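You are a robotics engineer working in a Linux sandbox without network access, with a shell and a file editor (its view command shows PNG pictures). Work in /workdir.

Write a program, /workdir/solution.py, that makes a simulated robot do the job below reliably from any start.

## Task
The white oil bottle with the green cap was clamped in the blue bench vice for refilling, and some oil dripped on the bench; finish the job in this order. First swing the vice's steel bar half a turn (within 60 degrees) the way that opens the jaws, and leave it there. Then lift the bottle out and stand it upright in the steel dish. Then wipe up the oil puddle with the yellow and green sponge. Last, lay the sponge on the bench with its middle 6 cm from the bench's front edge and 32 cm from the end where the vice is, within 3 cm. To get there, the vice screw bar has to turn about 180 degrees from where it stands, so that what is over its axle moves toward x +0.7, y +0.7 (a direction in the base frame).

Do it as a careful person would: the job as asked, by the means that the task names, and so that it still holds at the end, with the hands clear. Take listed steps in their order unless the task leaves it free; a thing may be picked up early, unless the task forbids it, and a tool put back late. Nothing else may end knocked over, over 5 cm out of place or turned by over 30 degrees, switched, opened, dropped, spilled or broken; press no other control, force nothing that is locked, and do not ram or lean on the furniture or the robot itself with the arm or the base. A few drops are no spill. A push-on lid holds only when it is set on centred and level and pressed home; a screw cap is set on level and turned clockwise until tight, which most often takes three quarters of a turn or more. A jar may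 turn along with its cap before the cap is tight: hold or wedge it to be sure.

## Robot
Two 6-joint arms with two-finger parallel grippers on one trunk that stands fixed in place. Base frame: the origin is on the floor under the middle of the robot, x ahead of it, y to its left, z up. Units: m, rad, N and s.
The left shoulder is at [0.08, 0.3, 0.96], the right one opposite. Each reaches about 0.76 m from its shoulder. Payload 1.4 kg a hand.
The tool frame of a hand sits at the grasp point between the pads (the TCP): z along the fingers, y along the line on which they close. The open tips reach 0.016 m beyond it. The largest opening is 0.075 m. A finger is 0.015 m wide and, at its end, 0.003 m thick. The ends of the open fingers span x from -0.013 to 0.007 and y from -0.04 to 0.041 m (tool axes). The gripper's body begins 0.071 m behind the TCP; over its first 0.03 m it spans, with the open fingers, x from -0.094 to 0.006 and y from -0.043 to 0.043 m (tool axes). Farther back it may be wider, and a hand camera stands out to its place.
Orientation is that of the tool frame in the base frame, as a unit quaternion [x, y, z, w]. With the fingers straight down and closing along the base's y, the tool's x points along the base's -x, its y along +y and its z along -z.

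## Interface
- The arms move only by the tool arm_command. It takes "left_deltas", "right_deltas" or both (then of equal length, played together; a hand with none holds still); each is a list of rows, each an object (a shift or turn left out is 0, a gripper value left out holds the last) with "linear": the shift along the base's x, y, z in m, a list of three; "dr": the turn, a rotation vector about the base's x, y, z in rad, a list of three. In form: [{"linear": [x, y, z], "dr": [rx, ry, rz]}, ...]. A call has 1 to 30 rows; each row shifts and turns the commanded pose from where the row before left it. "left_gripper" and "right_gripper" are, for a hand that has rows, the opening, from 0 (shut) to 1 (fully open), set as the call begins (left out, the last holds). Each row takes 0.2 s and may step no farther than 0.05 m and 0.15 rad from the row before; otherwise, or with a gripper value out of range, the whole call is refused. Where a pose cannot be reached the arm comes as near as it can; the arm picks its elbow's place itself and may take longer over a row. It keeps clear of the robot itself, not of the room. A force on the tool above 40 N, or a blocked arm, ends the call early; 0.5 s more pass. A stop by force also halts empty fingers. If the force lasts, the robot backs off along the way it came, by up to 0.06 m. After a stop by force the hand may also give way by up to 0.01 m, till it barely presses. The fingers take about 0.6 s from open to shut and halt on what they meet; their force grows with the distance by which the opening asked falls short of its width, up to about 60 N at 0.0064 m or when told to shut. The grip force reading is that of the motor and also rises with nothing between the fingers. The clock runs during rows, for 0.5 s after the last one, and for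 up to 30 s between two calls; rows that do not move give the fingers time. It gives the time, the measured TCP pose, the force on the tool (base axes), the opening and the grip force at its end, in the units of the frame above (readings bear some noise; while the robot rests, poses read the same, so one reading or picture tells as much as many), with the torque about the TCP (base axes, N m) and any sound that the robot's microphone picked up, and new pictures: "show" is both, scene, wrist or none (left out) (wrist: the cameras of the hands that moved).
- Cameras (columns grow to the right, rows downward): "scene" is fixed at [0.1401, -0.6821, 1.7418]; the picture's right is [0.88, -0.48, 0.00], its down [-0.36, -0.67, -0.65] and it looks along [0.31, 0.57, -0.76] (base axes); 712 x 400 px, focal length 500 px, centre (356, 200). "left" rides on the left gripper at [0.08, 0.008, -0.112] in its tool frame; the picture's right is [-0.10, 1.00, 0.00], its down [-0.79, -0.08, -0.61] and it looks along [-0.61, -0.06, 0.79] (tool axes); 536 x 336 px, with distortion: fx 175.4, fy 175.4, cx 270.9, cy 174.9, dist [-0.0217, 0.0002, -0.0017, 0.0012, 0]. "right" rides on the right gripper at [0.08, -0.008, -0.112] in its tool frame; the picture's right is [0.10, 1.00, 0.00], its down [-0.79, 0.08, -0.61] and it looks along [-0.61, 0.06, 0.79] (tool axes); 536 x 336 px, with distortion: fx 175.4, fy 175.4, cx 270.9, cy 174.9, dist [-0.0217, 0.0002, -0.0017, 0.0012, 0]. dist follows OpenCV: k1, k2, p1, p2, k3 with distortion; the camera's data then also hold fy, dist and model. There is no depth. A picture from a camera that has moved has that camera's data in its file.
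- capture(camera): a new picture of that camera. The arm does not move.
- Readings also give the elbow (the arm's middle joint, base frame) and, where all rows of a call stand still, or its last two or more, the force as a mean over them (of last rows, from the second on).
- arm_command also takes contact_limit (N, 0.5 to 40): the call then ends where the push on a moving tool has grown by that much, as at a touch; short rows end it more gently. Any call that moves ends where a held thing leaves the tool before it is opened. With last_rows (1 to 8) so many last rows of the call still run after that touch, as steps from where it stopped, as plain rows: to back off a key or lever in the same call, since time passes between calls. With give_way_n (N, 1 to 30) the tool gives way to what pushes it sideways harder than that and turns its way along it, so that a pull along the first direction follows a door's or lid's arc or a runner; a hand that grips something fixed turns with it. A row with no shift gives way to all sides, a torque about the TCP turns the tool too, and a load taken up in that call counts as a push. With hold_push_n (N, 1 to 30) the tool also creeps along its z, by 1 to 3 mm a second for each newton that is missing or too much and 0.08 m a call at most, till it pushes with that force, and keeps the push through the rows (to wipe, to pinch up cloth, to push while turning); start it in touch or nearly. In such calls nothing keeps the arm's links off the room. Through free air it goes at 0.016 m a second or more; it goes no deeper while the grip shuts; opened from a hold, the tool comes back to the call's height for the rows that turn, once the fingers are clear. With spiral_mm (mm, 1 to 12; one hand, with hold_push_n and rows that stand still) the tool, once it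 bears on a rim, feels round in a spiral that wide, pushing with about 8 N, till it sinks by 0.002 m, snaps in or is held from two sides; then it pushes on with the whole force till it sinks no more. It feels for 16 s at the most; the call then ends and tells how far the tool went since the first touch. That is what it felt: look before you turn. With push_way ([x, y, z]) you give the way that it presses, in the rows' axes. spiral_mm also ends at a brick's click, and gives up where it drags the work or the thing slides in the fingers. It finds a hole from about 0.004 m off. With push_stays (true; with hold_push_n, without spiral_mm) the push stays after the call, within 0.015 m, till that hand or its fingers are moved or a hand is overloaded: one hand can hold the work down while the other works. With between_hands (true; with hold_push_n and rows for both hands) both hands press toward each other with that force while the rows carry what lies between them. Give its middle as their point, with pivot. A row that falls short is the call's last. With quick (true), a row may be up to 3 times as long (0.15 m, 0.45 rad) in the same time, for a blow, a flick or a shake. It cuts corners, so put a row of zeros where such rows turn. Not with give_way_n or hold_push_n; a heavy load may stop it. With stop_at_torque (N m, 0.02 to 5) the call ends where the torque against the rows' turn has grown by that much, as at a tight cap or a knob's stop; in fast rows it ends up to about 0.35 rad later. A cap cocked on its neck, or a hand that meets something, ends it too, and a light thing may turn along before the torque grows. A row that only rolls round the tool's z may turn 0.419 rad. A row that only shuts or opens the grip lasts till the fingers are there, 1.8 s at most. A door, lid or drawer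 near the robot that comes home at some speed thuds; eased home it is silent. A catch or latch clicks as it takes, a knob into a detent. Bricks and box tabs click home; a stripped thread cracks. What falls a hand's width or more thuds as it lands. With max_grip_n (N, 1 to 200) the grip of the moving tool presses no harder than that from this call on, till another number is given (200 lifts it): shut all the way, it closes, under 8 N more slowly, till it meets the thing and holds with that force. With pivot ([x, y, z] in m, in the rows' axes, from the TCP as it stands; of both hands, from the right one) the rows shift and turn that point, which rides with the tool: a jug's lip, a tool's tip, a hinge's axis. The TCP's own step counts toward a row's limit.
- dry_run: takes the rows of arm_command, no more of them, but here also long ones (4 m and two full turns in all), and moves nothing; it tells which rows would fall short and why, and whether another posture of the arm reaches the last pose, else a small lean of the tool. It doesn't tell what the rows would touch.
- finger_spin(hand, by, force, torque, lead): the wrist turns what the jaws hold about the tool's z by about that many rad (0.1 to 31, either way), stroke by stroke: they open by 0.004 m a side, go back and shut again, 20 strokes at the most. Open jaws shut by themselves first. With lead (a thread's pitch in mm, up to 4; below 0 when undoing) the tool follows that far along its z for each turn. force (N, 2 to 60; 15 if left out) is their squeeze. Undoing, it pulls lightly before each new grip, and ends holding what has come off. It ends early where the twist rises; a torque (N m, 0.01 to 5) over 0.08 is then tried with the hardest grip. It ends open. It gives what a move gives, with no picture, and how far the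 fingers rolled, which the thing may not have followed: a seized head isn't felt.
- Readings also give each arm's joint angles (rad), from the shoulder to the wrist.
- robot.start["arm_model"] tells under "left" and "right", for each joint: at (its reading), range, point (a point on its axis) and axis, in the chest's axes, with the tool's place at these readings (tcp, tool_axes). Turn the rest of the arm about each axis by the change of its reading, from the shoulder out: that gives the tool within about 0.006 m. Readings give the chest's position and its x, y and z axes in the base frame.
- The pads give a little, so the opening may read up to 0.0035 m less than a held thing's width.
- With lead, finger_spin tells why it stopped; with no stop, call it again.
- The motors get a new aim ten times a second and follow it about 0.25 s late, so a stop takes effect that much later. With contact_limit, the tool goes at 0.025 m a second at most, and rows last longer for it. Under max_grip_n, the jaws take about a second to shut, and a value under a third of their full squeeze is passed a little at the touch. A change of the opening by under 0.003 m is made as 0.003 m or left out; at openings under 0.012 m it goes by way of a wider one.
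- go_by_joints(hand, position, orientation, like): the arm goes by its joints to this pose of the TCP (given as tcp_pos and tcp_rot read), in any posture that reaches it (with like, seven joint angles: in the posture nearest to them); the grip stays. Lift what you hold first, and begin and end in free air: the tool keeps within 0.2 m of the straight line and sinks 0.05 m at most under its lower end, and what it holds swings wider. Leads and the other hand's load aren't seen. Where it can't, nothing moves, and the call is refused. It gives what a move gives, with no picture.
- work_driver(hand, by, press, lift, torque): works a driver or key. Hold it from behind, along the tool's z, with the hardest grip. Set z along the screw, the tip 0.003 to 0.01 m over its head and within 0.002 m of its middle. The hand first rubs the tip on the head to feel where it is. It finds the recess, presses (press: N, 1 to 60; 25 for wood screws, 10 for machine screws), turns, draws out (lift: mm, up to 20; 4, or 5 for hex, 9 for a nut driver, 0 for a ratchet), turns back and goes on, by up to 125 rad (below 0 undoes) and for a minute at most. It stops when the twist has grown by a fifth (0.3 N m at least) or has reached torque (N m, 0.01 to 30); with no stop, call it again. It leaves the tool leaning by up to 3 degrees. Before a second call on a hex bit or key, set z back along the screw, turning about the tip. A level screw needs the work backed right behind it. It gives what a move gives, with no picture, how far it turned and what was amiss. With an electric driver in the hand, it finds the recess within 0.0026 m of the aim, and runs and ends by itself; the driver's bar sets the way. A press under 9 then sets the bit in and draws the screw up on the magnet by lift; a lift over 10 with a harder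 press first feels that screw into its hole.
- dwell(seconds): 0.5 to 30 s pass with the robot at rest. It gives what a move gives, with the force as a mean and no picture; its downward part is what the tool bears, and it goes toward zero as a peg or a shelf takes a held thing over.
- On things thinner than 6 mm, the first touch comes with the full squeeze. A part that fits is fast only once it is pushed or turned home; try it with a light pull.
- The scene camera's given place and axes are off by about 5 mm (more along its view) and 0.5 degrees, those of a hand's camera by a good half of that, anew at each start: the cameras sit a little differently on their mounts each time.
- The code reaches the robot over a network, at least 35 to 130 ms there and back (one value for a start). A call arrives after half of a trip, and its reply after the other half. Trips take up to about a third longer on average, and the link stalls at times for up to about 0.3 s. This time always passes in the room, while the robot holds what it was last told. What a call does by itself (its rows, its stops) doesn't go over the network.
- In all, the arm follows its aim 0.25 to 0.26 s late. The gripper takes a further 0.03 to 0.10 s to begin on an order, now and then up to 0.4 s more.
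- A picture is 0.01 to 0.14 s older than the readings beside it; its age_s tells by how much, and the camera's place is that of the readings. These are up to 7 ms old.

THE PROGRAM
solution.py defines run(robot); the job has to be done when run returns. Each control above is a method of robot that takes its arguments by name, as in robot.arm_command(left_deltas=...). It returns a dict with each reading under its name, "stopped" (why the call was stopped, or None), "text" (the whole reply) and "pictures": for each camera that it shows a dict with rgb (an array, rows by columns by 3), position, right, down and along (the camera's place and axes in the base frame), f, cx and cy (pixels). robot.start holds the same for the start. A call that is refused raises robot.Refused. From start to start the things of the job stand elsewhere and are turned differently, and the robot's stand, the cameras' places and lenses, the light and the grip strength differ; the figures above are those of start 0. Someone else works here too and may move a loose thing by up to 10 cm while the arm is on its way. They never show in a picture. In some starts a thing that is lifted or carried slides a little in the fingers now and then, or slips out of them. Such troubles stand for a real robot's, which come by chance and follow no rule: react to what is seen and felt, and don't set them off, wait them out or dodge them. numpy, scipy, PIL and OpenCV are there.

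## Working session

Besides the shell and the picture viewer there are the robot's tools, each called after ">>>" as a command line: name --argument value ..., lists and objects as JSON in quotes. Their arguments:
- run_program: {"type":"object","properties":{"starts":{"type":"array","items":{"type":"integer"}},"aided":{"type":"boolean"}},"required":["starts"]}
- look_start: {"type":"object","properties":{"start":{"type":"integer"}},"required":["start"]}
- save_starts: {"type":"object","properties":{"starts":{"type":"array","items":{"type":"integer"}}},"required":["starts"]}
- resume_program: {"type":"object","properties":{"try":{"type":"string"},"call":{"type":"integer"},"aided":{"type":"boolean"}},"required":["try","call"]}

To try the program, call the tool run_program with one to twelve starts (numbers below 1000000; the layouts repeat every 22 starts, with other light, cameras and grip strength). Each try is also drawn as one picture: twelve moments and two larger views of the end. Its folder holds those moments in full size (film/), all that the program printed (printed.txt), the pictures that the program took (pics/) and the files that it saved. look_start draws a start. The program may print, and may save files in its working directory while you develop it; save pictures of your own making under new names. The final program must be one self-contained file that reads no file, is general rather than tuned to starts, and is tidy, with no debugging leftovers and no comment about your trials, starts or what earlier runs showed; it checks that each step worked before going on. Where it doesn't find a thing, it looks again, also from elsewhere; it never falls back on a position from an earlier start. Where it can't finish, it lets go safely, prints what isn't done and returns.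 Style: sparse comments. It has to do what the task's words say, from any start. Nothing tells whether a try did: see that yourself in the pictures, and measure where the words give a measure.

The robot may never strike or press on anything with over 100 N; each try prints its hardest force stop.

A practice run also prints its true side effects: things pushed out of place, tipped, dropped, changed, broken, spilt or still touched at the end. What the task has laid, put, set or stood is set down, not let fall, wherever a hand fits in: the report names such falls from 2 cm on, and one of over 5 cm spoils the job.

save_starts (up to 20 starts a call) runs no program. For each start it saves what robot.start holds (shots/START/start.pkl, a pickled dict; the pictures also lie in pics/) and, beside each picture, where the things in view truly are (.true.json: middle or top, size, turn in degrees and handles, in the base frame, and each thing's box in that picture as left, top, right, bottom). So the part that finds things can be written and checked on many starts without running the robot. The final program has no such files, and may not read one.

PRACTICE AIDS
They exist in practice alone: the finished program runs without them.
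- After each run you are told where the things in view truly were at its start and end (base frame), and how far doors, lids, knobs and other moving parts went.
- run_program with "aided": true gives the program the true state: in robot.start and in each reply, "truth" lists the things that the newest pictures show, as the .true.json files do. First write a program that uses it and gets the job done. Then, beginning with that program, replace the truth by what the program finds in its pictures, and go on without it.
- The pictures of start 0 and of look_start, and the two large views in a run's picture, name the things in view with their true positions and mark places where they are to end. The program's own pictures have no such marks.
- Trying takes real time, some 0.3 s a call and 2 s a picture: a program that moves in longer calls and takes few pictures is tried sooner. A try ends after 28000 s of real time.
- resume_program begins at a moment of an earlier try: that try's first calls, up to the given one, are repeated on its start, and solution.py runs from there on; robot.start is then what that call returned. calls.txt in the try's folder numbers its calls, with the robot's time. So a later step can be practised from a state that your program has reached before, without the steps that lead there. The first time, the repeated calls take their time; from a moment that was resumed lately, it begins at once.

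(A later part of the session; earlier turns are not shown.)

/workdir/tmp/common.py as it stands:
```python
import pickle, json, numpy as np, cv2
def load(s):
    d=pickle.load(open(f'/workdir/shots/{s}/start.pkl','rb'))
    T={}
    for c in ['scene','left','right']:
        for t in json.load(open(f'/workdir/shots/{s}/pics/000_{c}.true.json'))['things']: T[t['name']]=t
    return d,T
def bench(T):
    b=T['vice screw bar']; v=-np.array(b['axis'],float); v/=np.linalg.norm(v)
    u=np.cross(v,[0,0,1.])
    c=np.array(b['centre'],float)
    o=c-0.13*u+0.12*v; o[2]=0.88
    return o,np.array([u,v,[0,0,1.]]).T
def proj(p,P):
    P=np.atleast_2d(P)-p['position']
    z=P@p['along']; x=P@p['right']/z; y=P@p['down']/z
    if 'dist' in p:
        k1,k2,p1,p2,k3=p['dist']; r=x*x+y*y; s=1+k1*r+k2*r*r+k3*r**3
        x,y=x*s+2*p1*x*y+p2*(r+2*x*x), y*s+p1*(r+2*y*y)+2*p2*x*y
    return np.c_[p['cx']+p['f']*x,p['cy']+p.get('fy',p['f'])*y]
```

View /workdir/tmp/z.png

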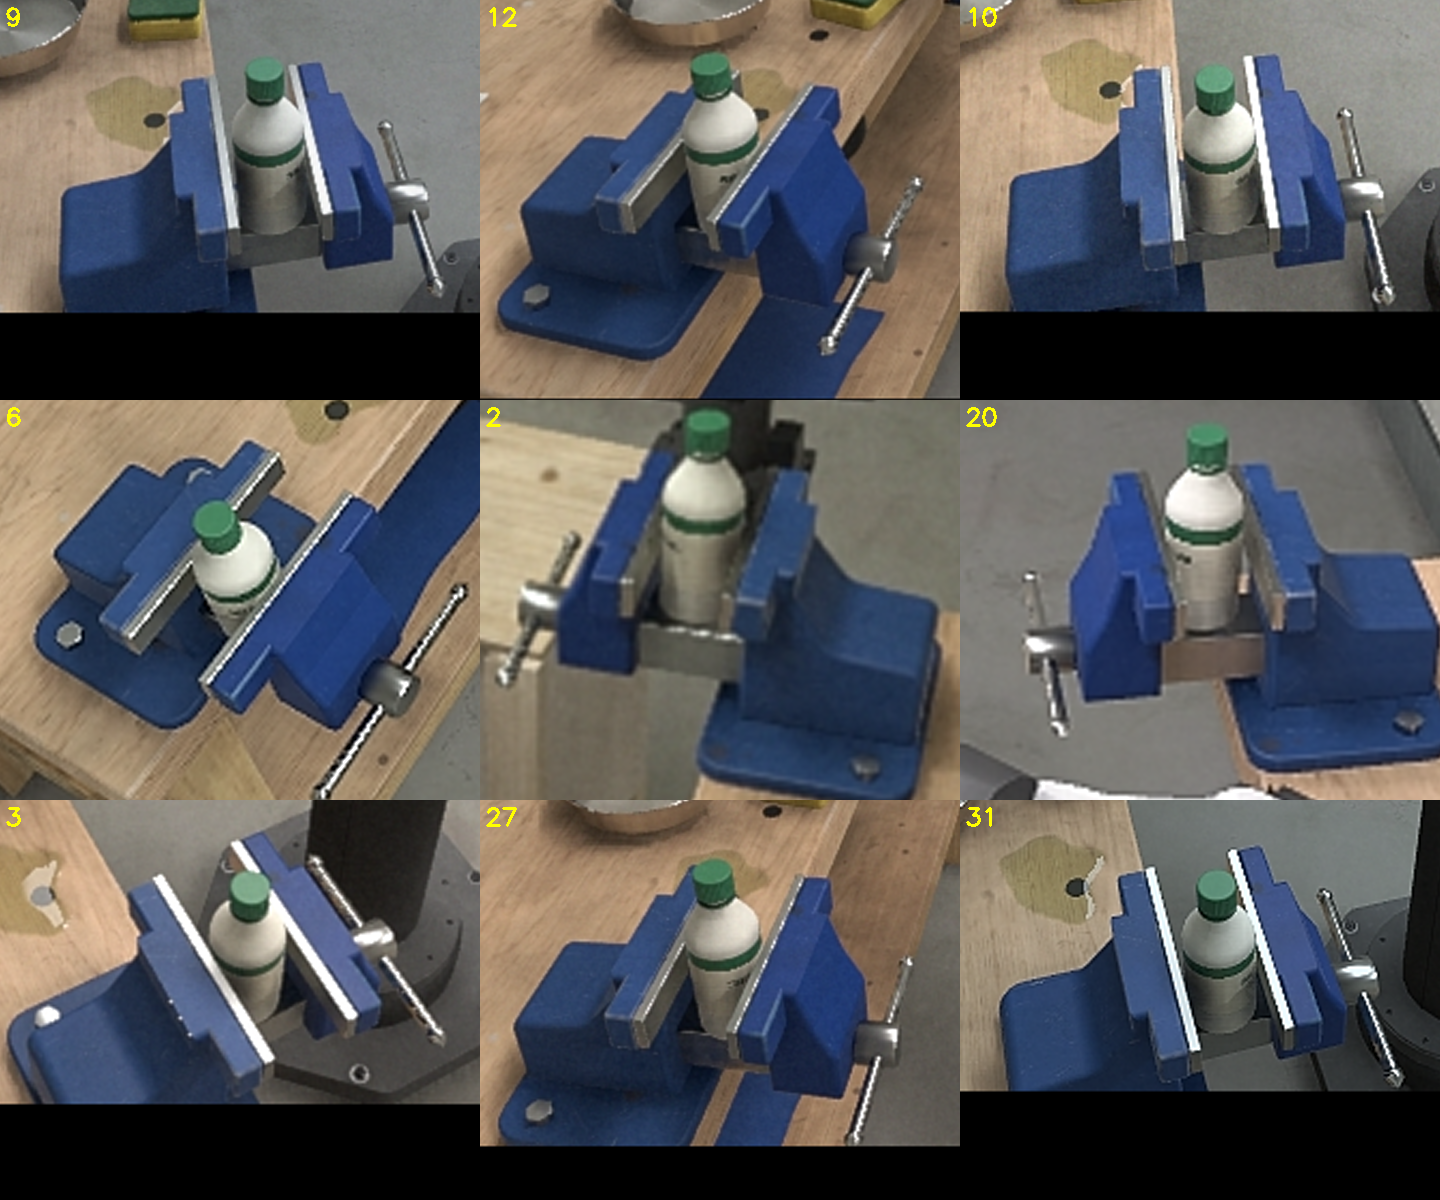

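```bash
cd /workdir; cat > tmp/tri.py <<'E'
import sys; sys.path.insert(0,'tmp')
from common import *
from scipy.optimize import least_squares
S=[9,12,10,6,2,20,3,27,31]
P={'cap':{9:(264,70),12:(711,64),10:(1214,80),6:(213,518),2:(708,420),20:(1207,434),27:(714,871),31:(1216,885)},
'barL':{9:(435,288),12:(828,346),10:(1385,293),6:(322,793),2:(570,542),20:(1031,580),27:(855,1138),31:(1395,1078)},
'barR':{9:(387,128),12:(917,183),10:(1345,115),6:(460,592),2:(507,677),20:(1060,728),27:(907,962),31:(1325,895)},
'mjL':{9:(322,212),12:(708,222),10:(1268,228),6:(200,683),27:(728,1035),31:(1282,1028)},
'mjR':{9:(289,67),12:(806,86),10:(1244,57),6:(348,492),27:(798,876),31:(1229,851),20:(1172,598),2:(634,583)},
'fjL':{9:(239,230),12:(632,207),10:(1184,240),6:(131,638),27:(644,1019),31:(1201,1048)},
'fjR':{9:(215,76),12:(741,74),10:(1170,68),6:(280,452),31:(1155,868),20:(1272,598),2:(734,600)},
'mjOuterL':{9:(360,209),12:(742,230),10:(1306,226),6:(229,708),27:(767,1037),31:(1320,1021)},
'frontbotL':{9:(391,259),12:(826,306),10:(1343,258),6:(336,728),27:(845,1098),31:(1345,1047)},
'hubface':{9:(428,200),12:(886,262),10:(1383,198),6:(402,696),27:(898,1046),2:(521,603),20:(1026,650)},
'backtopL':{9:(62,277),12:(522,205),10:(1006,268),6:(56,556),27:(515,1028),31:(1012,1080)},
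'backtopR':{9:(64,190),12:(584,140),10:(1011,179),6:(131,466),27:(566,944),31:(1001,990),2:(935,654),20:(1438,632)},
'bolt':{12:(537,294),6:(69,634),27:(540,1110)},
'hole':{9:(154,121),12:(762,114),10:(1110,90),6:(336,410),31:(1076,888)},
'band':{},
}
C={}
for i,s in enumerate(S):
    d,T=load(s); p=d['pictures']['scene']; o,B=bench(T)
    c=proj(p,o+B@[0.13,-0.01,0.07])[0]
    dist=np.linalg.norm(o-p['position']); k=480/(0.33*p['f']/dist)
    C[s]=(p,o,B,c,k,np.array([480*(i%3)+240,400*(i//3)+200]),T)
off={}
for s in S:
    p,o,B,c,k,z,T=C[s]
    if s in P['cap']:
        top=np.array(T['silicone oil bottle']['centre']); top[2]=1.069
        off[s]=(np.array(P['cap'][s])-z)/k+c-proj(p,top)[0]; print(s,off[s].round(1))
for n,ob in P.items():
    if not ob: continue
    def f(x):
        return np.concatenate([proj(C[s][0],C[s][1]+C[s][2]@x)[0]+off[s]-((np.array(q)-C[s][5])/C[s][4]+C[s][3]) for s,q in ob.items()])
    r=least_squares(f,[0.13,0,0.05]); print(n,r.x.round(4),np.abs(r.fun).max().round(1))
for s in range(22):
    d,T=load(s); o,B=bench(T)
    g=lambda n:((np.array(T[n]['centre'])-o)@B).round(3)[:2] if n in T else None
    co=(np.array(T['sponge']['corners'])-o)@B; e=co[2]-co[1]; e2=co[1]-co[0]
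    if np.linalg.norm(e2[:2])>np.linalg.norm(e[:2]): e,e2=e2,e
    print(s,'o',o[:2].round(3),'bottle',g('silicone oil bottle'),'dish',g('steel parts dish'),'sponge',g('sponge'),'ang',round(np.degrees(np.arctan2(e[1],e[0]))%180),np.linalg.norm(e[:2]).round(3),np.linalg.norm(e2[:2]).round(3),'charger',g('battery charger'),'ink',g('ink pad'))
E
python3 tmp/tri.py
```

```text
9 [4.8 0.9]
12 [-0.5  0.9]
10 [ 0.6 -0.5]
6 [ 0.5 -3. ]
2 [-0.1  0.9]
20 [7.1 1.6]
27 [-0.1  0.6]
31 [-1.  -0.5]
cap [ 0.125  -0.0246  0.189 ] 0.2
barL [ 0.0548 -0.1213  0.0473] 1.3
barR [ 0.2053 -0.1215  0.0483] 1.5
mjL [ 0.0601 -0.0485  0.1244] 1.6
mjR [ 0.1988 -0.0494  0.1262] 3.0
fjL [0.06   0.0023 0.1246] 1.5
fjR [0.2009 0.0031 0.1241] 3.1
mjOuterL [ 0.058  -0.0717  0.1256] 2.0
frontbotL [ 0.094  -0.1011  0.0337] 1.3
hubface [ 0.1274 -0.1323  0.0494] 2.4
backtopL [0.0957 0.1153 0.0675] 6.0
backtopR [0.1652 0.1149 0.0714] 4.3
bolt [0.0632 0.0933 0.023 ] 1.2
hole [0.3006 0.0535 0.0006] 1.5
0 o [0.764 0.085] bottle [ 0.125 -0.025] dish [0.42 0.17] sponge [0.566 0.098] ang 100 0.09 0.059 charger [0.62 0.26] ink [0.8   0.095]
1 o [0.799 0.05 ] bottle [ 0.125 -0.025] dish [0.421 0.171] sponge [0.523 0.027] ang 171 0.089 0.059 charger [0.621 0.26 ] ink [0.8   0.095]
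2 o [0.48 0.3 ] bottle [ 0.125 -0.025] dish [0.422 0.19 ] sponge [0.563 0.066] ang 170 0.089 0.06 charger [0.62 0.26] ink [0.8   0.095]
3 o [0.728 0.05 ] bottle [ 0.131 -0.02 ] dish [0.432 0.186] sponge [0.457 0.027] ang 180 0.089 0.06 charger [0.62  0.261] ink [0.8   0.096]
4 o [0.799 0.05 ] bottle [ 0.125 -0.025] dish [0.421 0.171] sponge [0.556 0.066] ang 103 0.09 0.06 charger [0.621 0.26 ] ink [0.8   0.095]
5 o [0.764 0.085] bottle [ 0.125 -0.025] dish [0.42 0.17] sponge [0.477 0.038] ang 177 0.091 0.06 charger [0.62 0.26] ink [0.8   0.095]
6 o [0.799 0.05 ] bottle [ 0.125 -0.025] dish [0.426 0.189] sponge [0.458 0.034] ang 163 0.089 0.06 charger [0.621 0.26 ] ink [0.8   0.095]
7 o [0.764 0.085] bottle [ 0.125 -0.025] dish [0.42 0.17] sponge [0.461 0.041] ang 8 0.09 0.06 charger [0.62 0.26] ink [0.8   0.095]
8 o [0.764 0.085] bottle [ 0.125 -0.025] dish [0.421 0.186] sponge [0.45 0.05] ang 0 0.091 0.06 charger [0.62 0.26] ink [0.8   0.095]
9 o [0.764 0.085] bottle [ 0.125 -0.025] dish [0.433 0.177] sponge [0.45  0.032] ang 173 0.09 0.06 charger [0.62 0.26] ink [0.8   0.095]
10 o [0.764 0.085] bottle [ 0.125 -0.025] dish [0.426 0.184] sponge [0.45 0.05] ang 0 0.091 0.06 charger [0.62 0.26] ink [0.8   0.095]
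11 o [0.834 0.085] bottle [ 0.124 -0.024] dish [0.419 0.171] sponge [0.513 0.045] ang 3 0.09 0.06 charger [0.619 0.26 ] ink [0.8   0.096]
12 o [0.764 0.014] bottle [ 0.125 -0.025] dish [0.42 0.17] sponge [0.487 0.036] ang 171 0.089 0.06 charger [0.62 0.26] ink [0.8   0.095]
13 o [0.764 0.085] bottle [ 0.125 -0.025] dish [0.404 0.179] sponge [0.481 0.034] ang 89 0.089 0.06 charger [0.62 0.26] ink [0.8   0.095]
14 o [0.799 0.05 ] bottle [ 0.125 -0.025] dish [0.421 0.171] sponge [0.464 0.035] ang 161 0.09 0.06 charger [0.621 0.26 ] ink [0.8   0.095]
15 o [0.799 0.12 ] bottle [ 0.125 -0.025] dish [0.431 0.185] sponge [0.47  0.032] ang 12 0.09 0.06 charger [0.62 0.26] ink [0.8   0.094]
16 o [0.764 0.014] bottle [ 0.125 -0.025] dish [0.409 0.171] sponge [0.567 0.095] ang 134 0.089 0.06 charger [0.62 0.26] ink None
17 o [0.764 0.085] bottle [ 0.125 -0.025] dish [0.411 0.185] sponge [0.447 0.026] ang 0 0.09 0.06 charger [0.62 0.26] ink [0.8   0.095]
18 o [0.799 0.05 ] bottle [ 0.125 -0.025] dish [0.417 0.188] sponge [0.561 0.038] ang 156 0.089 0.059 charger [0.621 0.26 ] ink [0.8   0.095]
19 o [0.43 0.65] bottle [ 0.125 -0.025] dish [0.427 0.178] sponge [0.45  0.032] ang 21 0.09 0.06 charger [0.62 0.26] ink [0.8   0.095]
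20 o [0.799 0.05 ] bottle [ 0.125 -0.025] dish [0.421 0.171] sponge [0.575 0.048] ang 11 0.089 0.06 charger [0.621 0.26 ] ink [0.8   0.095]
21 o [0.799 0.12 ] bottle [ 0.125 -0.025] dish [0.411 0.18 ] sponge [0.564 0.102] ang 147 0.09 0.06 charger [0.62 0.26] ink [0.8   0.094]
```

```bash
cd /workdir; mkdir -p dev; cat > dev/base0.py <<'E'
import numpy as np, cv2, pickle
from scipy.spatial.transform import Rotation as Rot
UP=np.array([0,0,1.])
def rot(v): return Rot.from_rotvec(v).as_matrix()
def rotvec(R): return Rot.from_matrix(R).as_rotvec()
def tool(heading,pitch,roll=0.):
    h,p=np.radians([heading,pitch])
    z=np.array([np.cos(h)*np.cos(p),np.sin(h)*np.cos(p),-np.sin(p)])
    y=np.array([-np.sin(h),np.cos(h),0])
    return np.array([np.cross(y,z),y,z]).T@rot([0,0,np.radians(roll)])
class Rob:
    def __init__(s,robot):
        s.r=robot; s.last=robot.start; s.log=[]; s.pics=[]
        s.cmd={h:s.pose(h) for h in ('left','right')}
    def pose(s,h): return np.array(s.last[h+'_tcp_pos']),Rot.from_quat(s.last[h+'_tcp_rot']).as_matrix()
    def show(s,h,tag=''):
        p,R=s.pose(h); c,C=s.cmd[h]; L=s.last
        print(f"{tag} t={L['time']:.1f} {h} p={p.round(4)} err={(1000*(p-c)).round(1)} rerr={np.degrees(rotvec(R@C.T)).round(1)} F={L[h+'_wrist_force']} T={L[h+'_ft_torque']} gap={L[h+'_finger_gap']} gf={L[h+'_grip_force']} q={L[h+'_joint angles']} {L['stopped'] or ''}")
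    def go(s,h,p,R=None,step=0.03,turn=0.1,grip=None,tag='',**kw):
        c,C=s.cmd[h]; R=C if R is None else R; p=np.array(p,float)
        d=p-c; w=rotvec(R@C.T)
        n=max(1,int(np.ceil(max(np.linalg.norm(d)/step,np.linalg.norm(w)/turn))))
        rows=[{'linear':(d/n).tolist(),'dr':(w/n).tolist()}]*n
        if grip is not None: kw[h+'_gripper']=grip
        for i in range(0,n,30):
            s.last=s.r.arm_command(**{h+'_deltas':rows[i:i+30]},**kw)
            if s.last['stopped']: break
        s.cmd[h]=(p,R); s.show(h,tag)
        if s.last['stopped']: print(s.last['text']); s.cmd[h]=s.pose(h)
    def snap(s,cam,tag=''):
        r=s.r.capture(camera=cam)
        s.pics.append((cam,tag,r['pictures'][cam],{k:v for k,v in s.last.items() if k!='pictures'},r.get('truth')))
        pickle.dump(s.pics,open('pics.pkl','wb'))
        return r
def truth_frame(truth):
    T={t['name']:t for t in truth}
    b=T['vice screw bar']; v=-np.array(b['axis'],float); v/=np.linalg.norm(v)
    u=np.cross(v,UP); o=np.array(b['centre'])-0.13*u+0.12*v; o[2]=0.88
    return T,o,np.array([u,v,UP]).T,np.degrees(np.arctan2(v[1],v[0]))
E
cat > dev/e1.py <<'E'
def run(robot):
    b=Rob(robot)
    print(type(robot.start['truth']), str(robot.start['truth'])[:300])
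    tr=robot.start['truth']
    if isinstance(tr,dict): tr=tr.get('things',tr)
    T,o,B,hv=truth_frame(tr)
    W=lambda *x:o+B@np.array(x)
    p,R=b.pose('right'); b.go('right',p+[0,0,0.15],tag='up')
    b.go('right',p+[0,0,0.15],tag='still')
    b.last=robot.dwell(seconds=1); b.show('right','dwell'); print(b.last['text'])
    p,R=b.pose('left'); b.go('left',p+[0,0,0.12],tag='up')
    b.go('left',W(0.10,-0.20,0.12),tool(hv,45),tag='barlook'); r=b.snap('left','bar1'); print(r['text'], list(r))
    b.snap('scene')
    b.go('left',W(0.13,-0.17,0.07),tool(hv,30),tag='barlook2'); b.snap('left','bar2')
    b.go('right',W(0.50,0.03,0.14),tool(45,60),tag='sponge'); b.snap('right','sponge')
    b.go('right',W(0.33,0.05,0.14),tool(15,60),tag='puddle'); b.snap('right','puddle')
    b.snap('scene')
    b.go('right',W(0.25,-0.05,0.22),tool(28,20),tag='bottle'); b.snap('right','bottle')
    b.go('right',W(0.18,-0.04,0.19),tool(28,20),tag='bottle'); b.snap('right','bottle2')
    b.snap('scene')
    r=robot.dry_run(right_deltas=[{'linear':[0.2,0.1,0]}]); print(r)
E
cat dev/base0.py dev/e1.py > solution.py
```

```text
(no output)
```

>>> run_program --starts '[0]' --aided true

```text
start 0: the program ran to its end; ended at 18 s after 20 calls; force stops 0; side effects: sponge was laid on the spill, not wiped over it; picture: runs/004_start0/film.png
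truly, at the start (base frame, m): vice screw bar middle [0.587, 0.078, 0.926], turned to 2880.0 degrees (shut 0.0, open 200.0); silicone oil bottle middle [0.658, 0.014, 1.004], turned -135.0 degrees; steel parts dish middle [0.587, -0.332, 0.901], turned -135.0 degrees; sponge middle [0.433, -0.385, 0.896]; ink pad middle [0.265, -0.548, 0.888], turned -135.0 degrees; battery charger middle [0.509, -0.537, 0.904], turned -135.0 degrees; spare battery pack middle [0.523, -0.552, 0.927], turned -135.0 degrees; left side bench drawer middle [0.623, -0.379, 0.741], slid to 0.0 (shut 0.0, open 0.385); vice jaw middle [0.64, 0.025, 0.95], slid to 0.048 (shut 0.0, open 0.08); lid middle [0.658, 0.014, 1.061], turned -135.0 degrees
truly, at the end (base frame, m): vice screw bar middle [0.587, 0.078, 0.926], turned to 2880.0 degrees (shut 0.0, open 200.0); silicone oil bottle middle [0.658, 0.014, 1.004], turned -135.0 degrees; steel parts dish middle [0.587, -0.332, 0.901], turned -135.0 degrees; sponge middle [0.433, -0.385, 0.896]; lid middle [0.658, 0.014, 1.061], turned -135.0 degrees; vice jaw middle [0.64, 0.025, 0.95], slid to 0.048 (shut 0.0, open 0.08); route card middle [0.849, -0.283, 0.881], turned -135.0 degrees
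truly, parts that move: vice screw bar turns from 0 (shut) to 200 (open) degrees: 2880 at the start, 2880 to 2880 on the way, 2880 at the end; left side bench drawer slides from 0 (shut) to 385 (open) mm: 0 at the start, 0 to 0 on the way, 0 at the end; vice jaw slides from 0 (shut) to 80 (open) mm: 48 at the start, 48 to 48 on the way, 48 at the end
'taken', 'truth', 'pictures']
barlook2 t=9.8 left p=[0.5559 0.1163 0.9427] err=[ 4.3  2.9 -7.3] rerr=[0.6 0.5 0.2] F=[3.5, -0.1, 0.1] T=[0.07, 0.06, -0.03] gap=0.075 gf=0.1 q=[0.237, 0.417, 0.0, 1.773, -0.012, 1.11, -0.302] 
sponge t=12.5 right p=[ 0.428  -0.2885  1.0198] err=[-3.4  1.2 -0.2] rerr=[-0.5  0.6 -0.3] F=[-6.5, 3.1, -4.1] T=[-0.03, 0.0, -0.06] gap=0.075 gf=0.0 q=[-0.056, 0.164, 0.0, 1.504, 1.117, 1.197, -0.77] 
puddle t=14.4 right p=[ 0.5652 -0.1839  1.024 ] err=[-0.6 -0.3  4. ] rerr=[ 0.2 -0.4  0.4] F=[-11.3, -3.0, -5.6] T=[0.06, -0.1, 0.07] gap=0.075 gf=0.0 q=[0.222, 0.782, 0.0, 0.595, 1.234, 1.546, -0.04] 
bottle t=16.7 right p=[ 0.5539 -0.0557  1.0955] err=[ 2.3  0.7 -4.5] rerr=[-0.   0.8 -0.2] F=[6.9, 2.2, 3.0] T=[-0.03, 0.15, 0.06] gap=0.075 gf=0.1 q=[0.449, 0.269, 0.0, 1.515, 0.15, 1.534, -0.007] 
bottle t=17.9 right p=[ 0.6076 -0.0155  1.0728] err=[-0.6 -1.6  2.8] rerr=[ 0.1 -0.3  0. ] F=[-9.5, -5.5, -3.5] T=[-0.01, 0.03, 0.07] gap=0.075 gf=0.1 q=[0.476, 0.529, 0.0, 1.251, 0.133, 1.559, -0.005] 
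{'stopped': None, 'text': 'right hand would fall short: row 1 (row 1: the arm is stretched; short by 0.151 m and 0.0 rad; no clear posture reaches the last pose from here)', 'right hand would fall short': 'row 1 (row 1: the arm is stretched; short by 0.151 m and 0.0 rad; no clear posture reaches the last pose from here)', 'truth': [{'name': 'vice screw bar', 'centre': [0.587, 0.078, 0.926], 'handles': [[0.585, 0.079, 0.926]], 'moves': 'turns', 'axis': [-0.71, 0.71, 0.0], 'pivot': [0.598, 0.066, 0.926], 'now': 2880.0, 'shut_open': [0.0, 200.0]}, {'name': 'silicone oil bottle', 'centre': [0.658, 0.014, 1.004], 'size': [0.046, 0.046, 0.123], 'yaw': -135.0, 'tilt': 0, 'foot_top_z': [0.942, 1.065]}, {'name': 'steel parts dish', 'centre': [0.587, -0.332, 0.901], 'size': [0.15, 0.146, 0.042], 'yaw': -135.0, 'tilt': 0, 'foot_top_z': [0.88, 0.922]}, {'name': 'sponge', 'centre': [0.433, -0.385, 0.896], 'corners': [[0.454, -0.435, 0.909], [0.487, -0.386, 0.883], [0.413, -0.335, 0.883], [0.38, -0.385, 0.897]], 'top_z': 0.912}, {'name': 'lid', 'centre': [0.658, 0.014, 1.061], 'size': [0.024, 0.024, 0.016], 'yaw': -135.0, 'tilt': 0, 'foot_top_z': [1.053, 1.069]}, {'name': 'vice jaw', 'centre': [0.64, 0.025, 0.95], 'moves': 'slides', 'axis': [-0.71, 0.71, 0.0], 'now': 0.048, 'shut_open': [0.0, 0.08]}, {'name': 'route card', 'centre': [0.849, -0.283, 0.881], 'size': [0.127, 0.076, 0.002], 'yaw': -135.0, 'tilt': 0, 'foot_top_z': [0.88, 0.882]}], 'pictures': {}}
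```

```bash
cd /workdir; ls runs/004_start0 runs/004_start0/pics; cut -c1-260 runs/004_start0/printed.txt | head -60; cat > tmp/mont.py <<'E'
import sys,pickle,numpy as np,cv2
d=sys.argv[1]; P=pickle.load(open(d+'/pics.pkl','rb'))
sel=[int(a) for a in sys.argv[2:]] or [i for i,p in enumerate(P) if p[0]!='scene']
ims=[]
for i in sel:
    cam,tag,p=P[i][:3]; im=p['rgb'][:,:,::-1].copy()
    if cam!='scene': im=im[::-1,::-1].copy()
    im=cv2.resize(im,(712,446),interpolation=cv2.INTER_CUBIC)
    cv2.putText(im,f'{i} {tag}',(5,25),0,0.7,(0,255,255),2); ims.append(im)
if len(ims)%2: ims.append(ims[0]*0)
cv2.imwrite('/workdir/tmp/v.png',np.vstack([np.hstack(ims[i:i+2]) for i in range(0,len(ims),2)]))
E
python3 tmp/mont.py runs/004_start0
```

```text
runs/004_start0:
calls.txt
film
film.png
pics
pics.pkl
printed.txt
solution.py

runs/004_start0/pics:
000_left.json
000_left.png
000_right.json
000_right.png
000_scene.json
000_scene.png
007_left.json
007_left.png
008_scene.json
008_scene.png
010_left.json
010_left.png
012_right.json
012_right.png
015_right.json
015_right.png
016_scene.json
016_scene.png
018_right.json
018_right.png
020_right.json
020_right.png
021_scene.json
021_scene.png
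<class 'list'> [{'name': 'vice screw bar', 'centre': [0.587, 0.078, 0.926], 'handles': [[0.585, 0.079, 0.926]], 'moves': 'turns', 'axis': [-0.71, 0.71, 0.0], 'pivot': [0.598, 0.066, 0.926], 'now': 2880.0, 'shut_open': [0.0, 200.0]}, {'name': 'silicone oil bott
up t=1.9 right p=[ 0.305  -0.2982  1.0346] err=[-1.7  0.   0.3] rerr=[-0.1 -0.2  0.1] F=[-2.3, -1.1, -1.5] T=[0.01, -0.05, 0.0] gap=0.075 gf=0.1 q=[0.005, 0.075, 0.0, 1.529, 1.529, 1.566, -0.005] 
still t=2.6 right p=[ 0.3053 -0.2984  1.0345] err=[-1.4 -0.2  0.2] rerr=[-0.1 -0.2 -0. ] F=[-4.5, -0.2, -2.9] T=[-0.01, -0.03, -0.02] gap=0.075 gf=0.1 q=[0.003, 0.077, 0.0, 1.527, 1.527, 1.566, -0.005] 
dwell t=4.2 right p=[ 0.3054 -0.2984  1.0346] err=[-1.3 -0.2  0.3] rerr=[-0.1 -0.2 -0. ] F=[-2.8, -0.6, -1.9] T=[-0.01, -0.02, -0.01] gap=0.075 gf=0.0 q=[0.003, 0.077, 0.0, 1.527, 1.529, 1.566, -0.005] 
time: 4.2
left_tcp_pos: [0.397, 0.3008, 0.8854]
left_tcp_rot: [0.001, 1.0, -0.004, 0.001]
left_wrist_force: [-0.2, -0.2, 0.0]
left_mean force: [0.01, -0.07, -0.01]
left_ft_torque: [-0.01, 0.02, 0.01]
left_finger_gap: 0.075
left_grip_force: 0.0
left_joint angles: [-0.005, 0.466, 0.0, 1.627, 1.047, 1.562, -0.007]
left_elbow: [0.1981, 0.3008, 1.196]
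right_tcp_pos: [0.3054, -0.2984, 1.0346]
right_tcp_rot: [-0.004, 1.0, 0.002, 0.004]
right_wrist_force: [-2.8, -0.6, -1.9]
right_mean force: [-3.32, 0.36, -2.57]
right_ft_torque: [-0.01, -0.02, -0.01]
right_finger_gap: 0.075
right_grip_force: 0.0
right_joint angles: [0.003, 0.077, 0.0, 1.527, 1.529, 1.566, -0.005]
right_elbow: [0.1, -0.2999, 1.2232]
chest position: [0.0001, 0.0001, 0.96]
chest axes: [[1.0, 0.0, 0.0], [0.0, 1.0, 0.0], [0.0, 0.0, 1.0]]
up t=5.8 left p=[0.3967 0.3004 1.0023] err=[-0.3 -0.4 -3.1] rerr=[ 0.   0.3 -0. ] F=[-0.6, 0.6, -1.8] T=[0.01, -0.03, -0.02] gap=0.075 gf=0.0 q=[-0.005, 0.443, 0.0, 1.192, 1.51, 1.562, -0.007] 
barlook t=8.5 left p=[0.5525 0.1588 1.0036] err=[0.9 3.  3.6] rerr=[-0.1 -0.2  0.7] F=[3.5, -0.7, 2.5] T=[0.11, 0.09, 0.05] gap=0.075 gf=0.0 q=[0.185, 0.464, 0.0, 1.297, 0.684, 1.168, -0.44] 
taken ['stopped', 'text', 'taken', 'truth', 'pictures']
barlook2 t=9.8 left p=[0.5559 0.1163 0.9427] err=[ 4.3  2.9 -7.3] rerr=[0.6 0.5 0.2] F=[3.5, -0.1, 0.1] T=[0.07, 0.06, -0.03] gap=0.075 gf=0.1 q=[0.237, 0.417, 0.0, 1.773, -0.012, 1.11, -0.302] 
sponge t=12.5 right p=[ 0.428  -0.2885  1.0198] err=[-3.4  1.2 -0.2] rerr=[-0.5  0.6 -0.3] F=[-6.5, 3.1, -4.1] T=[-0.03, 0.0, -0.06] gap=0.075 gf=0.0 q=[-0.056, 0.164, 0.0, 1.504, 1.117, 1.197, -0.77] 
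puddle t=14.4 right p=[ 0.5652 -0.1839  1.024 ] err=[-0.6 -0.3  4. ] rerr=[ 0.2 -0.4  0.4] F=[-11.3, -3.0, -5.6] T=[0.06, -0.1, 0.07] gap=0.075 gf=0.0 q=[0.222, 0.782, 0.0, 0.595, 1.234, 1.546, -0.04] 
bottle t=16.7 right p=[ 0.5539 -0.0557  1.0955] err=[ 2.3  0.7 -4.5] rerr=[-0.   0.8 -0.2] F=[6.9, 2.2, 3.0] T=[-0.03, 0.15, 0.06] gap=0.075 gf=0.1 q=[0.449, 0.269, 0.0, 1.515, 0.15, 1.534, -0.007] 
bottle t=17.9 right p=[ 0.6076 -0.0155  1.0728] err=[-0.6 -1.6  2.8] rerr=[ 0.1 -0.3  0. ] F=[-9.5, -5.5, -3.5] T=[-0.01, 0.03, 0.07] gap=0.075 gf=0.1 q=[0.476, 0.529, 0.0, 1.251, 0.133, 1.559, -0.005] 
{'stopped': None, 'text': 'right hand would fall short: row 1 (row 1: the arm is stretched; short by 0.151 m and 0.0 rad; no clear posture reaches the last pose from here)', 'right hand would fall short': 'row 1 (row 1: the arm is stretched; short by 0.151 m a
```

View /workdir/tmp/v.png

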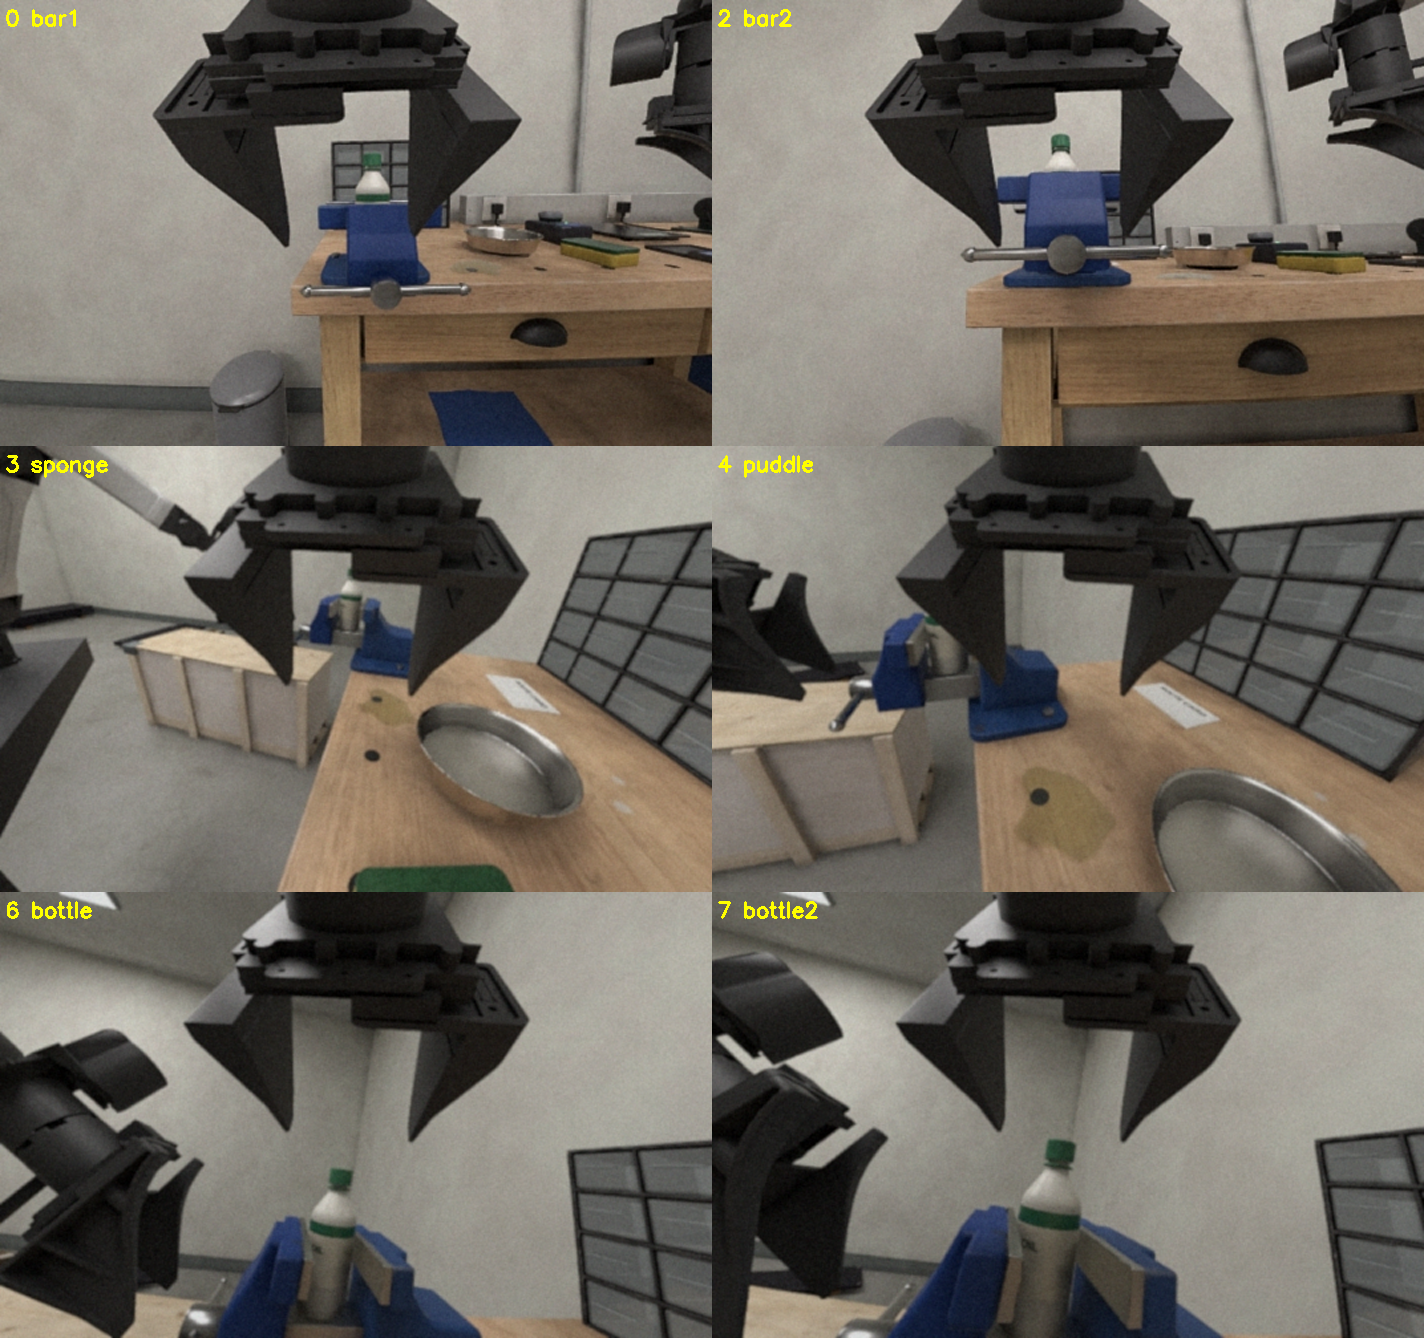

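```bash
cd /workdir; cat > tmp/pnp.py <<'E'
import sys; sys.path.insert(0,'tmp')
from common import *
from scipy.optimize import least_squares
from scipy.spatial.transform import Rotation as Rot
P=pickle.load(open('runs/004_start0/pics.pkl','rb'))
d,T=load(0); o,B=bench(T)
W=lambda X:o+np.atleast_2d(X)@B.T
obs={0:((0,0),[((0.055,-0.121,0.046),(306,290)),((0.205,-0.121,0.046),(465,289)),((0.125,-0.025,0.189),(372,153)),((0.13,-0.132,0.046),(386,293)),((0.06,-0.072,0.125),(319,206)),((0,0,0),(291,290)),((0.45,0.055,0),(541,269))]),
2:((712,0),[((0.055,-0.121,0.046),(968,255)),((0.205,-0.121,0.046),(1165,251)),((0.125,-0.025,0.189),(1061,135)),((0.13,-0.132,0.046),(1067,255)),((0.06,-0.072,0.125),(999,177)),((0,0,0),(967,291))]),
3:((0,446),[((0.45,0.055,0),(372,755)),((0.30,0.055,0),(376,699)),((0.125,-0.025,0.181),(352,578)),((0.13,-0.121,0.046),(304,633))]),
4:((712,446),[((0.30,0.055,0),(1040,796)),((0.205,-0.121,0.046),(837,724)),((0.13,-0.132,0.046),(850,689)),((0.197,0.093,0.02),(1048,712))]),
7:((712,892),[((0.125,-0.025,0.181),(1061,1152)),((0.2,0.0,0.125),(1131,1272)),((0.2,-0.049,0.125),(1019,1261)),((0.055,-0.121,0.046),(933,1280)),((0.13,-0.132,0.046),(897,1326))])}
for i,(off,ob) in obs.items():
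    cam,tag,p,rd,_=P[i]
    X=W([a for a,b in ob]); q=(np.array([b for a,b in ob],float)-off+0.5)/[712/536,446/336]-0.5; q=[535,335]-q
    tcp=np.array(rd[cam+'_tcp_pos'])
    def cp(x):
        R=Rot.from_rotvec(x[:3]).as_matrix(); c=dict(p)
        c['position']=tcp+x[3:]+R@(p['position']-tcp)
        for k in('right','down','along'): c[k]=R@p[k]
        return c
    r=least_squares(lambda x:np.r_[(proj(cp(x),X)-q).ravel(),x[:3]/0.1,x[3:]/0.02],np.zeros(6))
    R=Rot.from_quat(rd[cam+'_tcp_rot']).as_matrix()
    print(i,tag,'raw px',(proj(p,X)-q).mean(0).round(1),'rot',np.degrees(r.x[:3]).round(1),'tool',np.degrees(R.T@r.x[:3]).round(1),'tcp',(1000*r.x[3:]).round(1),'res',np.abs(r.fun[:-6]).max().round(1))
    print('   cam in tool',(R.T@(p['position']-tcp)).round(4),(R.T@p['along']).round(4))
E
python3 tmp/pnp.py; python3 - <<'E'
import cv2,numpy as np
a=cv2.imread('/workdir/runs/004_start0/pics/021_scene.png'); b=cv2.imread('/workdir/runs/004_start0/pics/016_scene.png')
cv2.imwrite('/workdir/tmp/v.png',np.hstack([cv2.resize(x[20:300,170:520],None,fx=2.1,fy=2.1,interpolation=cv2.INTER_CUBIC) for x in (b,a)]))
E
```

```text
0 bar1 raw px [3.2 4.3] rot [-4.   1.2  1.6] tool [ 1.5 -1.9 -3.8] tcp [ 1.5  3.3 -0.8] res 4.3
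   cam in tool [ 0.0791  0.0082 -0.112 ] [-0.6091 -0.061   0.7907]
2 bar2 raw px [3.  2.8] rot [-3.6  1.4  4.7] tool [-2.3 -1.5 -5.5] tcp [ 0.4 -7.1  3.1] res 1.2
   cam in tool [ 0.0795  0.0079 -0.112 ] [-0.6095 -0.0598  0.7905]
3 sponge raw px [ 3.  -0.3] rot [ 1.6 -7.8  2.4] tool [ 2.6 -6.7 -4.3] tcp [-17.  -14.2 -23.3] res 3.0
   cam in tool [ 0.0789 -0.0085 -0.1124] [-0.6087  0.0604  0.7912]
4 puddle raw px [ 1.6 -3.9] rot [-2.3 -2.1  2.4] tool [ 1.1 -1.4 -3.5] tcp [-3.4  0.1  2.3] res 1.5
   cam in tool [ 0.0784 -0.008  -0.1122] [-0.6096  0.0577  0.7907]
7 bottle2 raw px [ 7.1 -7. ] rot [-4.9  3.8  6.5] tool [-5.3  5.6 -4.6] tcp [-7.3 -6.8  8.3] res 7.9
   cam in tool [ 0.0788 -0.0081 -0.1113] [-0.6087  0.0603  0.7912]
```

View /workdir/tmp/v.png

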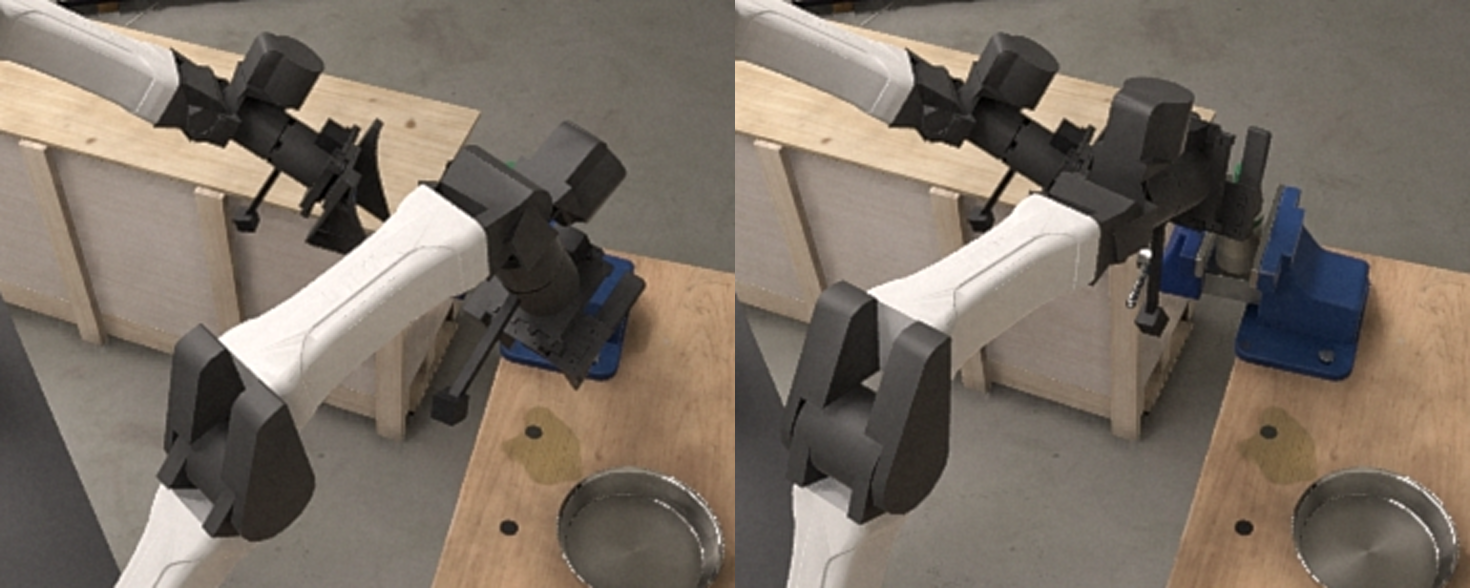

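```bash
cd /workdir; cat > tmp/ik.py <<'E'
import sys; sys.path.insert(0,'tmp'); sys.path.insert(0,'dev')
from common import *
from base0 import tool,rot
def ik(side,p,R):
    base=np.array([0.06,0.3*side,0.96])
    w=p-0.1664*R[:,2]-0.044*R[:,0]-base
    a=np.arctan2(w[1],w[0]); f=np.array([np.cos(a),np.sin(a),0]); l=np.array([-f[1],f[0],0])
    z=R[:,2]; yaw=np.arcsin(z@l); phi=np.arctan2(z@f,z[2])%(2*np.pi)
    y0=l*np.cos(yaw)-(f*np.sin(phi)+np.array([0,0,1])*np.cos(phi))*np.sin(yaw)
    roll=np.arctan2(np.cross(y0,R[:,1])@z,y0@R[:,1])
    r=np.hypot(w[0],w[1])-0.02-0.0739*np.sin(phi); h=w[2]-0.0739*np.cos(phi)
    d=np.hypot(r,h); A,Bb=0.264,0.2522
    c=np.clip((d*d-A*A-Bb*Bb)/(2*A*Bb),-1,1); e=np.arccos(c)
    q2=np.arctan2(r,h)-np.arctan2(Bb*np.sin(e),A+Bb*np.cos(e)); q3=e+0.2402
    q=np.array([a,q2,q3,phi-q2-q3,yaw,roll])
    m=min(1.536-abs(q[3]),1.536-abs(yaw),2.059-abs(roll),3.054-q3,q2+1.536)
    return q,m,A+Bb-d
if __name__=='__main__':
    print(ik(-1,np.array([0.428,-0.2885,1.0198]),tool(45,60)),ik(1,np.array([0.5559,0.1163,0.9427]),tool(-45,30)))
    seen=set()
    for s in range(22):
        d,T=load(s); o,B=bench(T); key=tuple(o.round(2))
        if key in seen: continue
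        seen.add(key); W=lambda *x:o+B@np.array(x); hv=np.degrees(np.arctan2(B[1,1],B[0,1]))
        print('layout',s,key[:2])
        pts=[W(0.13+0.065*np.cos(a),v,0.046+0.065*np.sin(a)) for a in np.radians(np.arange(0,260,30)) for v in(-0.115,-0.16)]
        for side in(1,-1):
            out=[]
            for pitch in (0,15,30,45,60):
                ok=[dh for dh in range(-60,61,15) if all((lambda r:r[1]>0.1 and r[2]>0.01)(ik(side,p,tool(hv+dh,pitch))) for p in pts)]
                out.append(f'{pitch}:{(ok[0],ok[-1]) if ok else None}')
            print('  bar',side,out)
        cap=np.array(T['silicone oil bottle']['centre']); di=np.array(T['steel parts dish']['centre'])
        for side in(1,-1):
            sh=np.array([0.06,0.3*side]); out=[]
            for zc,lift in((1.061,0.005),(1.061,0.075),(1.017,0.005),(1.017,0.075)):
                h=np.degrees(np.arctan2(*(cap[:2]-sh)[::-1]))
                ok=[pt for pt in range(-10,90,2) if (lambda r:r[1]>0.05 and r[2]>0.004)(ik(side,np.r_[cap[:2],zc+lift],tool(h,pt)))]
                out.append((ok[0],ok[-1]) if ok else None)
            h=np.degrees(np.arctan2(*(di[:2]-sh)[::-1]))
            ok=[pt for pt in range(-10,90,2) if all((lambda r:r[1]>0.05 and r[2]>0.004)(ik(side,np.r_[di[:2],z],tool(h,pt))) for z in (1.0,1.06))]
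            pu=W(0.26,0.09,0); h=np.degrees(np.arctan2(*(pu[:2]-sh)[::-1]))
            ok2=[pt for pt in range(-10,91,2) if all((lambda r:r[1]>0.05 and r[2]>0.008)(ik(side,np.r_[pu[:2],z],tool(h,pt))) for z in (0.9,0.96))]
            print('  bottle',side,out,'dish',(ok[0],ok[-1]) if ok else None,'puddle',(ok2[0],ok2[-1]) if ok2 else None,round(h))
E
python3 tmp/ik.py | sed 's/np.float64//g'
```

```text
(array([-0.06058065,  0.15370947,  1.52191846,  1.1003885 ,  0.3836528 ,
       -0.774208  ]), (0.4356114954516137), (0.10236305818791125)) (array([-0.23338238,  0.41568354,  1.78597983, -0.03501568, -0.47141541,
        0.29872617]), (1.064584588482598), (0.14656270529002924))
layout 0 ((0.76), (0.09))
  bar 1 ['0:(-30, 60)', '15:(-30, 60)', '30:(-15, 60)', '45:(0, 45)', '60:None']
  bar -1 ['0:(45, 60)', '15:(60, 60)', '30:None', '45:None', '60:None']
  bottle 1 [(-10, 26), (-10, 16), (-10, 30), (-10, 22)] dish None puddle (-10, 12) -38
  bottle -1 [(-10, 22), (-10, 12), (-10, 28), (-10, 18)] dish (-10, 52) puddle (-10, 50) 13
layout 1 ((0.8), (0.05))
  bar 1 ['0:(-30, 60)', '15:(-15, 60)', '30:(0, 60)', '45:None', '60:None']
  bar -1 ['0:(45, 60)', '15:(60, 60)', '30:None', '45:None', '60:None']
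  bottle 1 [(-10, 14), (-10, 4), (-10, 18), (-10, 10)] dish None puddle None -39
  bottle -1 [(-10, 18), (-10, 8), (-10, 24), (-10, 14)] dish (-10, 46) puddle (-10, 44) 9
layout 2 ((0.48), (0.3))
  bar 1 ['0:None', '15:(-60, 30)', '30:(-60, 30)', '45:(-60, 45)', '60:(-60, 45)']
  bar -1 ['0:(0, 60)', '15:(0, 60)', '30:(15, 60)', '45:(45, 60)', '60:None']
  bottle 1 [(-10, 70), (-10, 58), (-10, 76), (-10, 66)] dish (-10, 4) puddle (-6, 56) -27
  bottle -1 [(-10, 34), (-10, 24), (-10, 40), (-10, 32)] dish (-10, 32) puddle (-10, 46) 34
layout 3 ((0.73), (0.05))
  bar 1 ['0:(-30, 60)', '15:(-30, 60)', '30:(-30, 60)', '45:(-15, 60)', '60:None']
  bar -1 ['0:(30, 60)', '15:(45, 60)', '30:(60, 60)', '45:None', '60:None']
  bottle 1 [(-10, 28), (-10, 18), (-10, 34), (-10, 24)] dish None puddle (-10, 14) -42
  bottle -1 [(-10, 34), (-10, 24), (-10, 38), (-10, 30)] dish (-10, 58) puddle (-6, 58) 11
layout 11 ((0.83), (0.09))
  bar 1 ['0:(-15, 60)', '15:(-15, 60)', '30:(15, 45)', '45:None', '60:None']
  bar -1 ['0:None', '15:None', '30:None', '45:None', '60:None']
  bottle 1 [(-10, 8), (-10, -2), (-10, 14), (-10, 4)] dish None puddle None -35
  bottle -1 [(-10, 4), (-10, -8), (-10, 10), (-10, 0)] dish (-10, 40) puddle (-10, 34) 12
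layout 12 ((0.76), (0.01))
  bar 1 ['0:(-30, 60)', '15:(-30, 60)', '30:(-15, 60)', '45:None', '60:None']
  bar -1 ['0:(30, 60)', '15:(30, 60)', '30:(60, 60)', '45:None', '60:None']
  bottle 1 [(-10, 18), (-10, 8), (-10, 22), (-10, 14)] dish None puddle None -42
  bottle -1 [(-10, 28), (-10, 20), (-10, 34), (-10, 26)] dish (-10, 50) puddle (-8, 52) 7
layout 15 ((0.8), (0.12))
  bar 1 ['0:(-30, 60)', '15:(-15, 60)', '30:(-15, 60)', '45:(30, 30)', '60:None']
  bar -1 ['0:None', '15:None', '30:None', '45:None', '60:None']
  bottle 1 [(-10, 20), (-10, 12), (-10, 26), (-10, 18)] dish None puddle (-10, 8) -35
  bottle -1 [(-10, 10), (-10, 0), (-10, 14), (-10, 6)] dish (-10, 46) puddle (-10, 40) 16
layout 19 ((0.43), (0.65))
  bar 1 ['0:None', '15:(-15, 0)', '30:(-15, 60)', '45:(-30, 60)', '60:(-30, 60)']
  bar -1 ['0:None', '15:None', '30:None', '45:None', '60:None']
  bottle 1 [(-10, 70), (-10, 58), (-10, 78), (-10, 66)] dish (-10, 48) puddle (2, 78) 11
  bottle -1 [None, None, None, None] dish (-10, -4) puddle None 56
```

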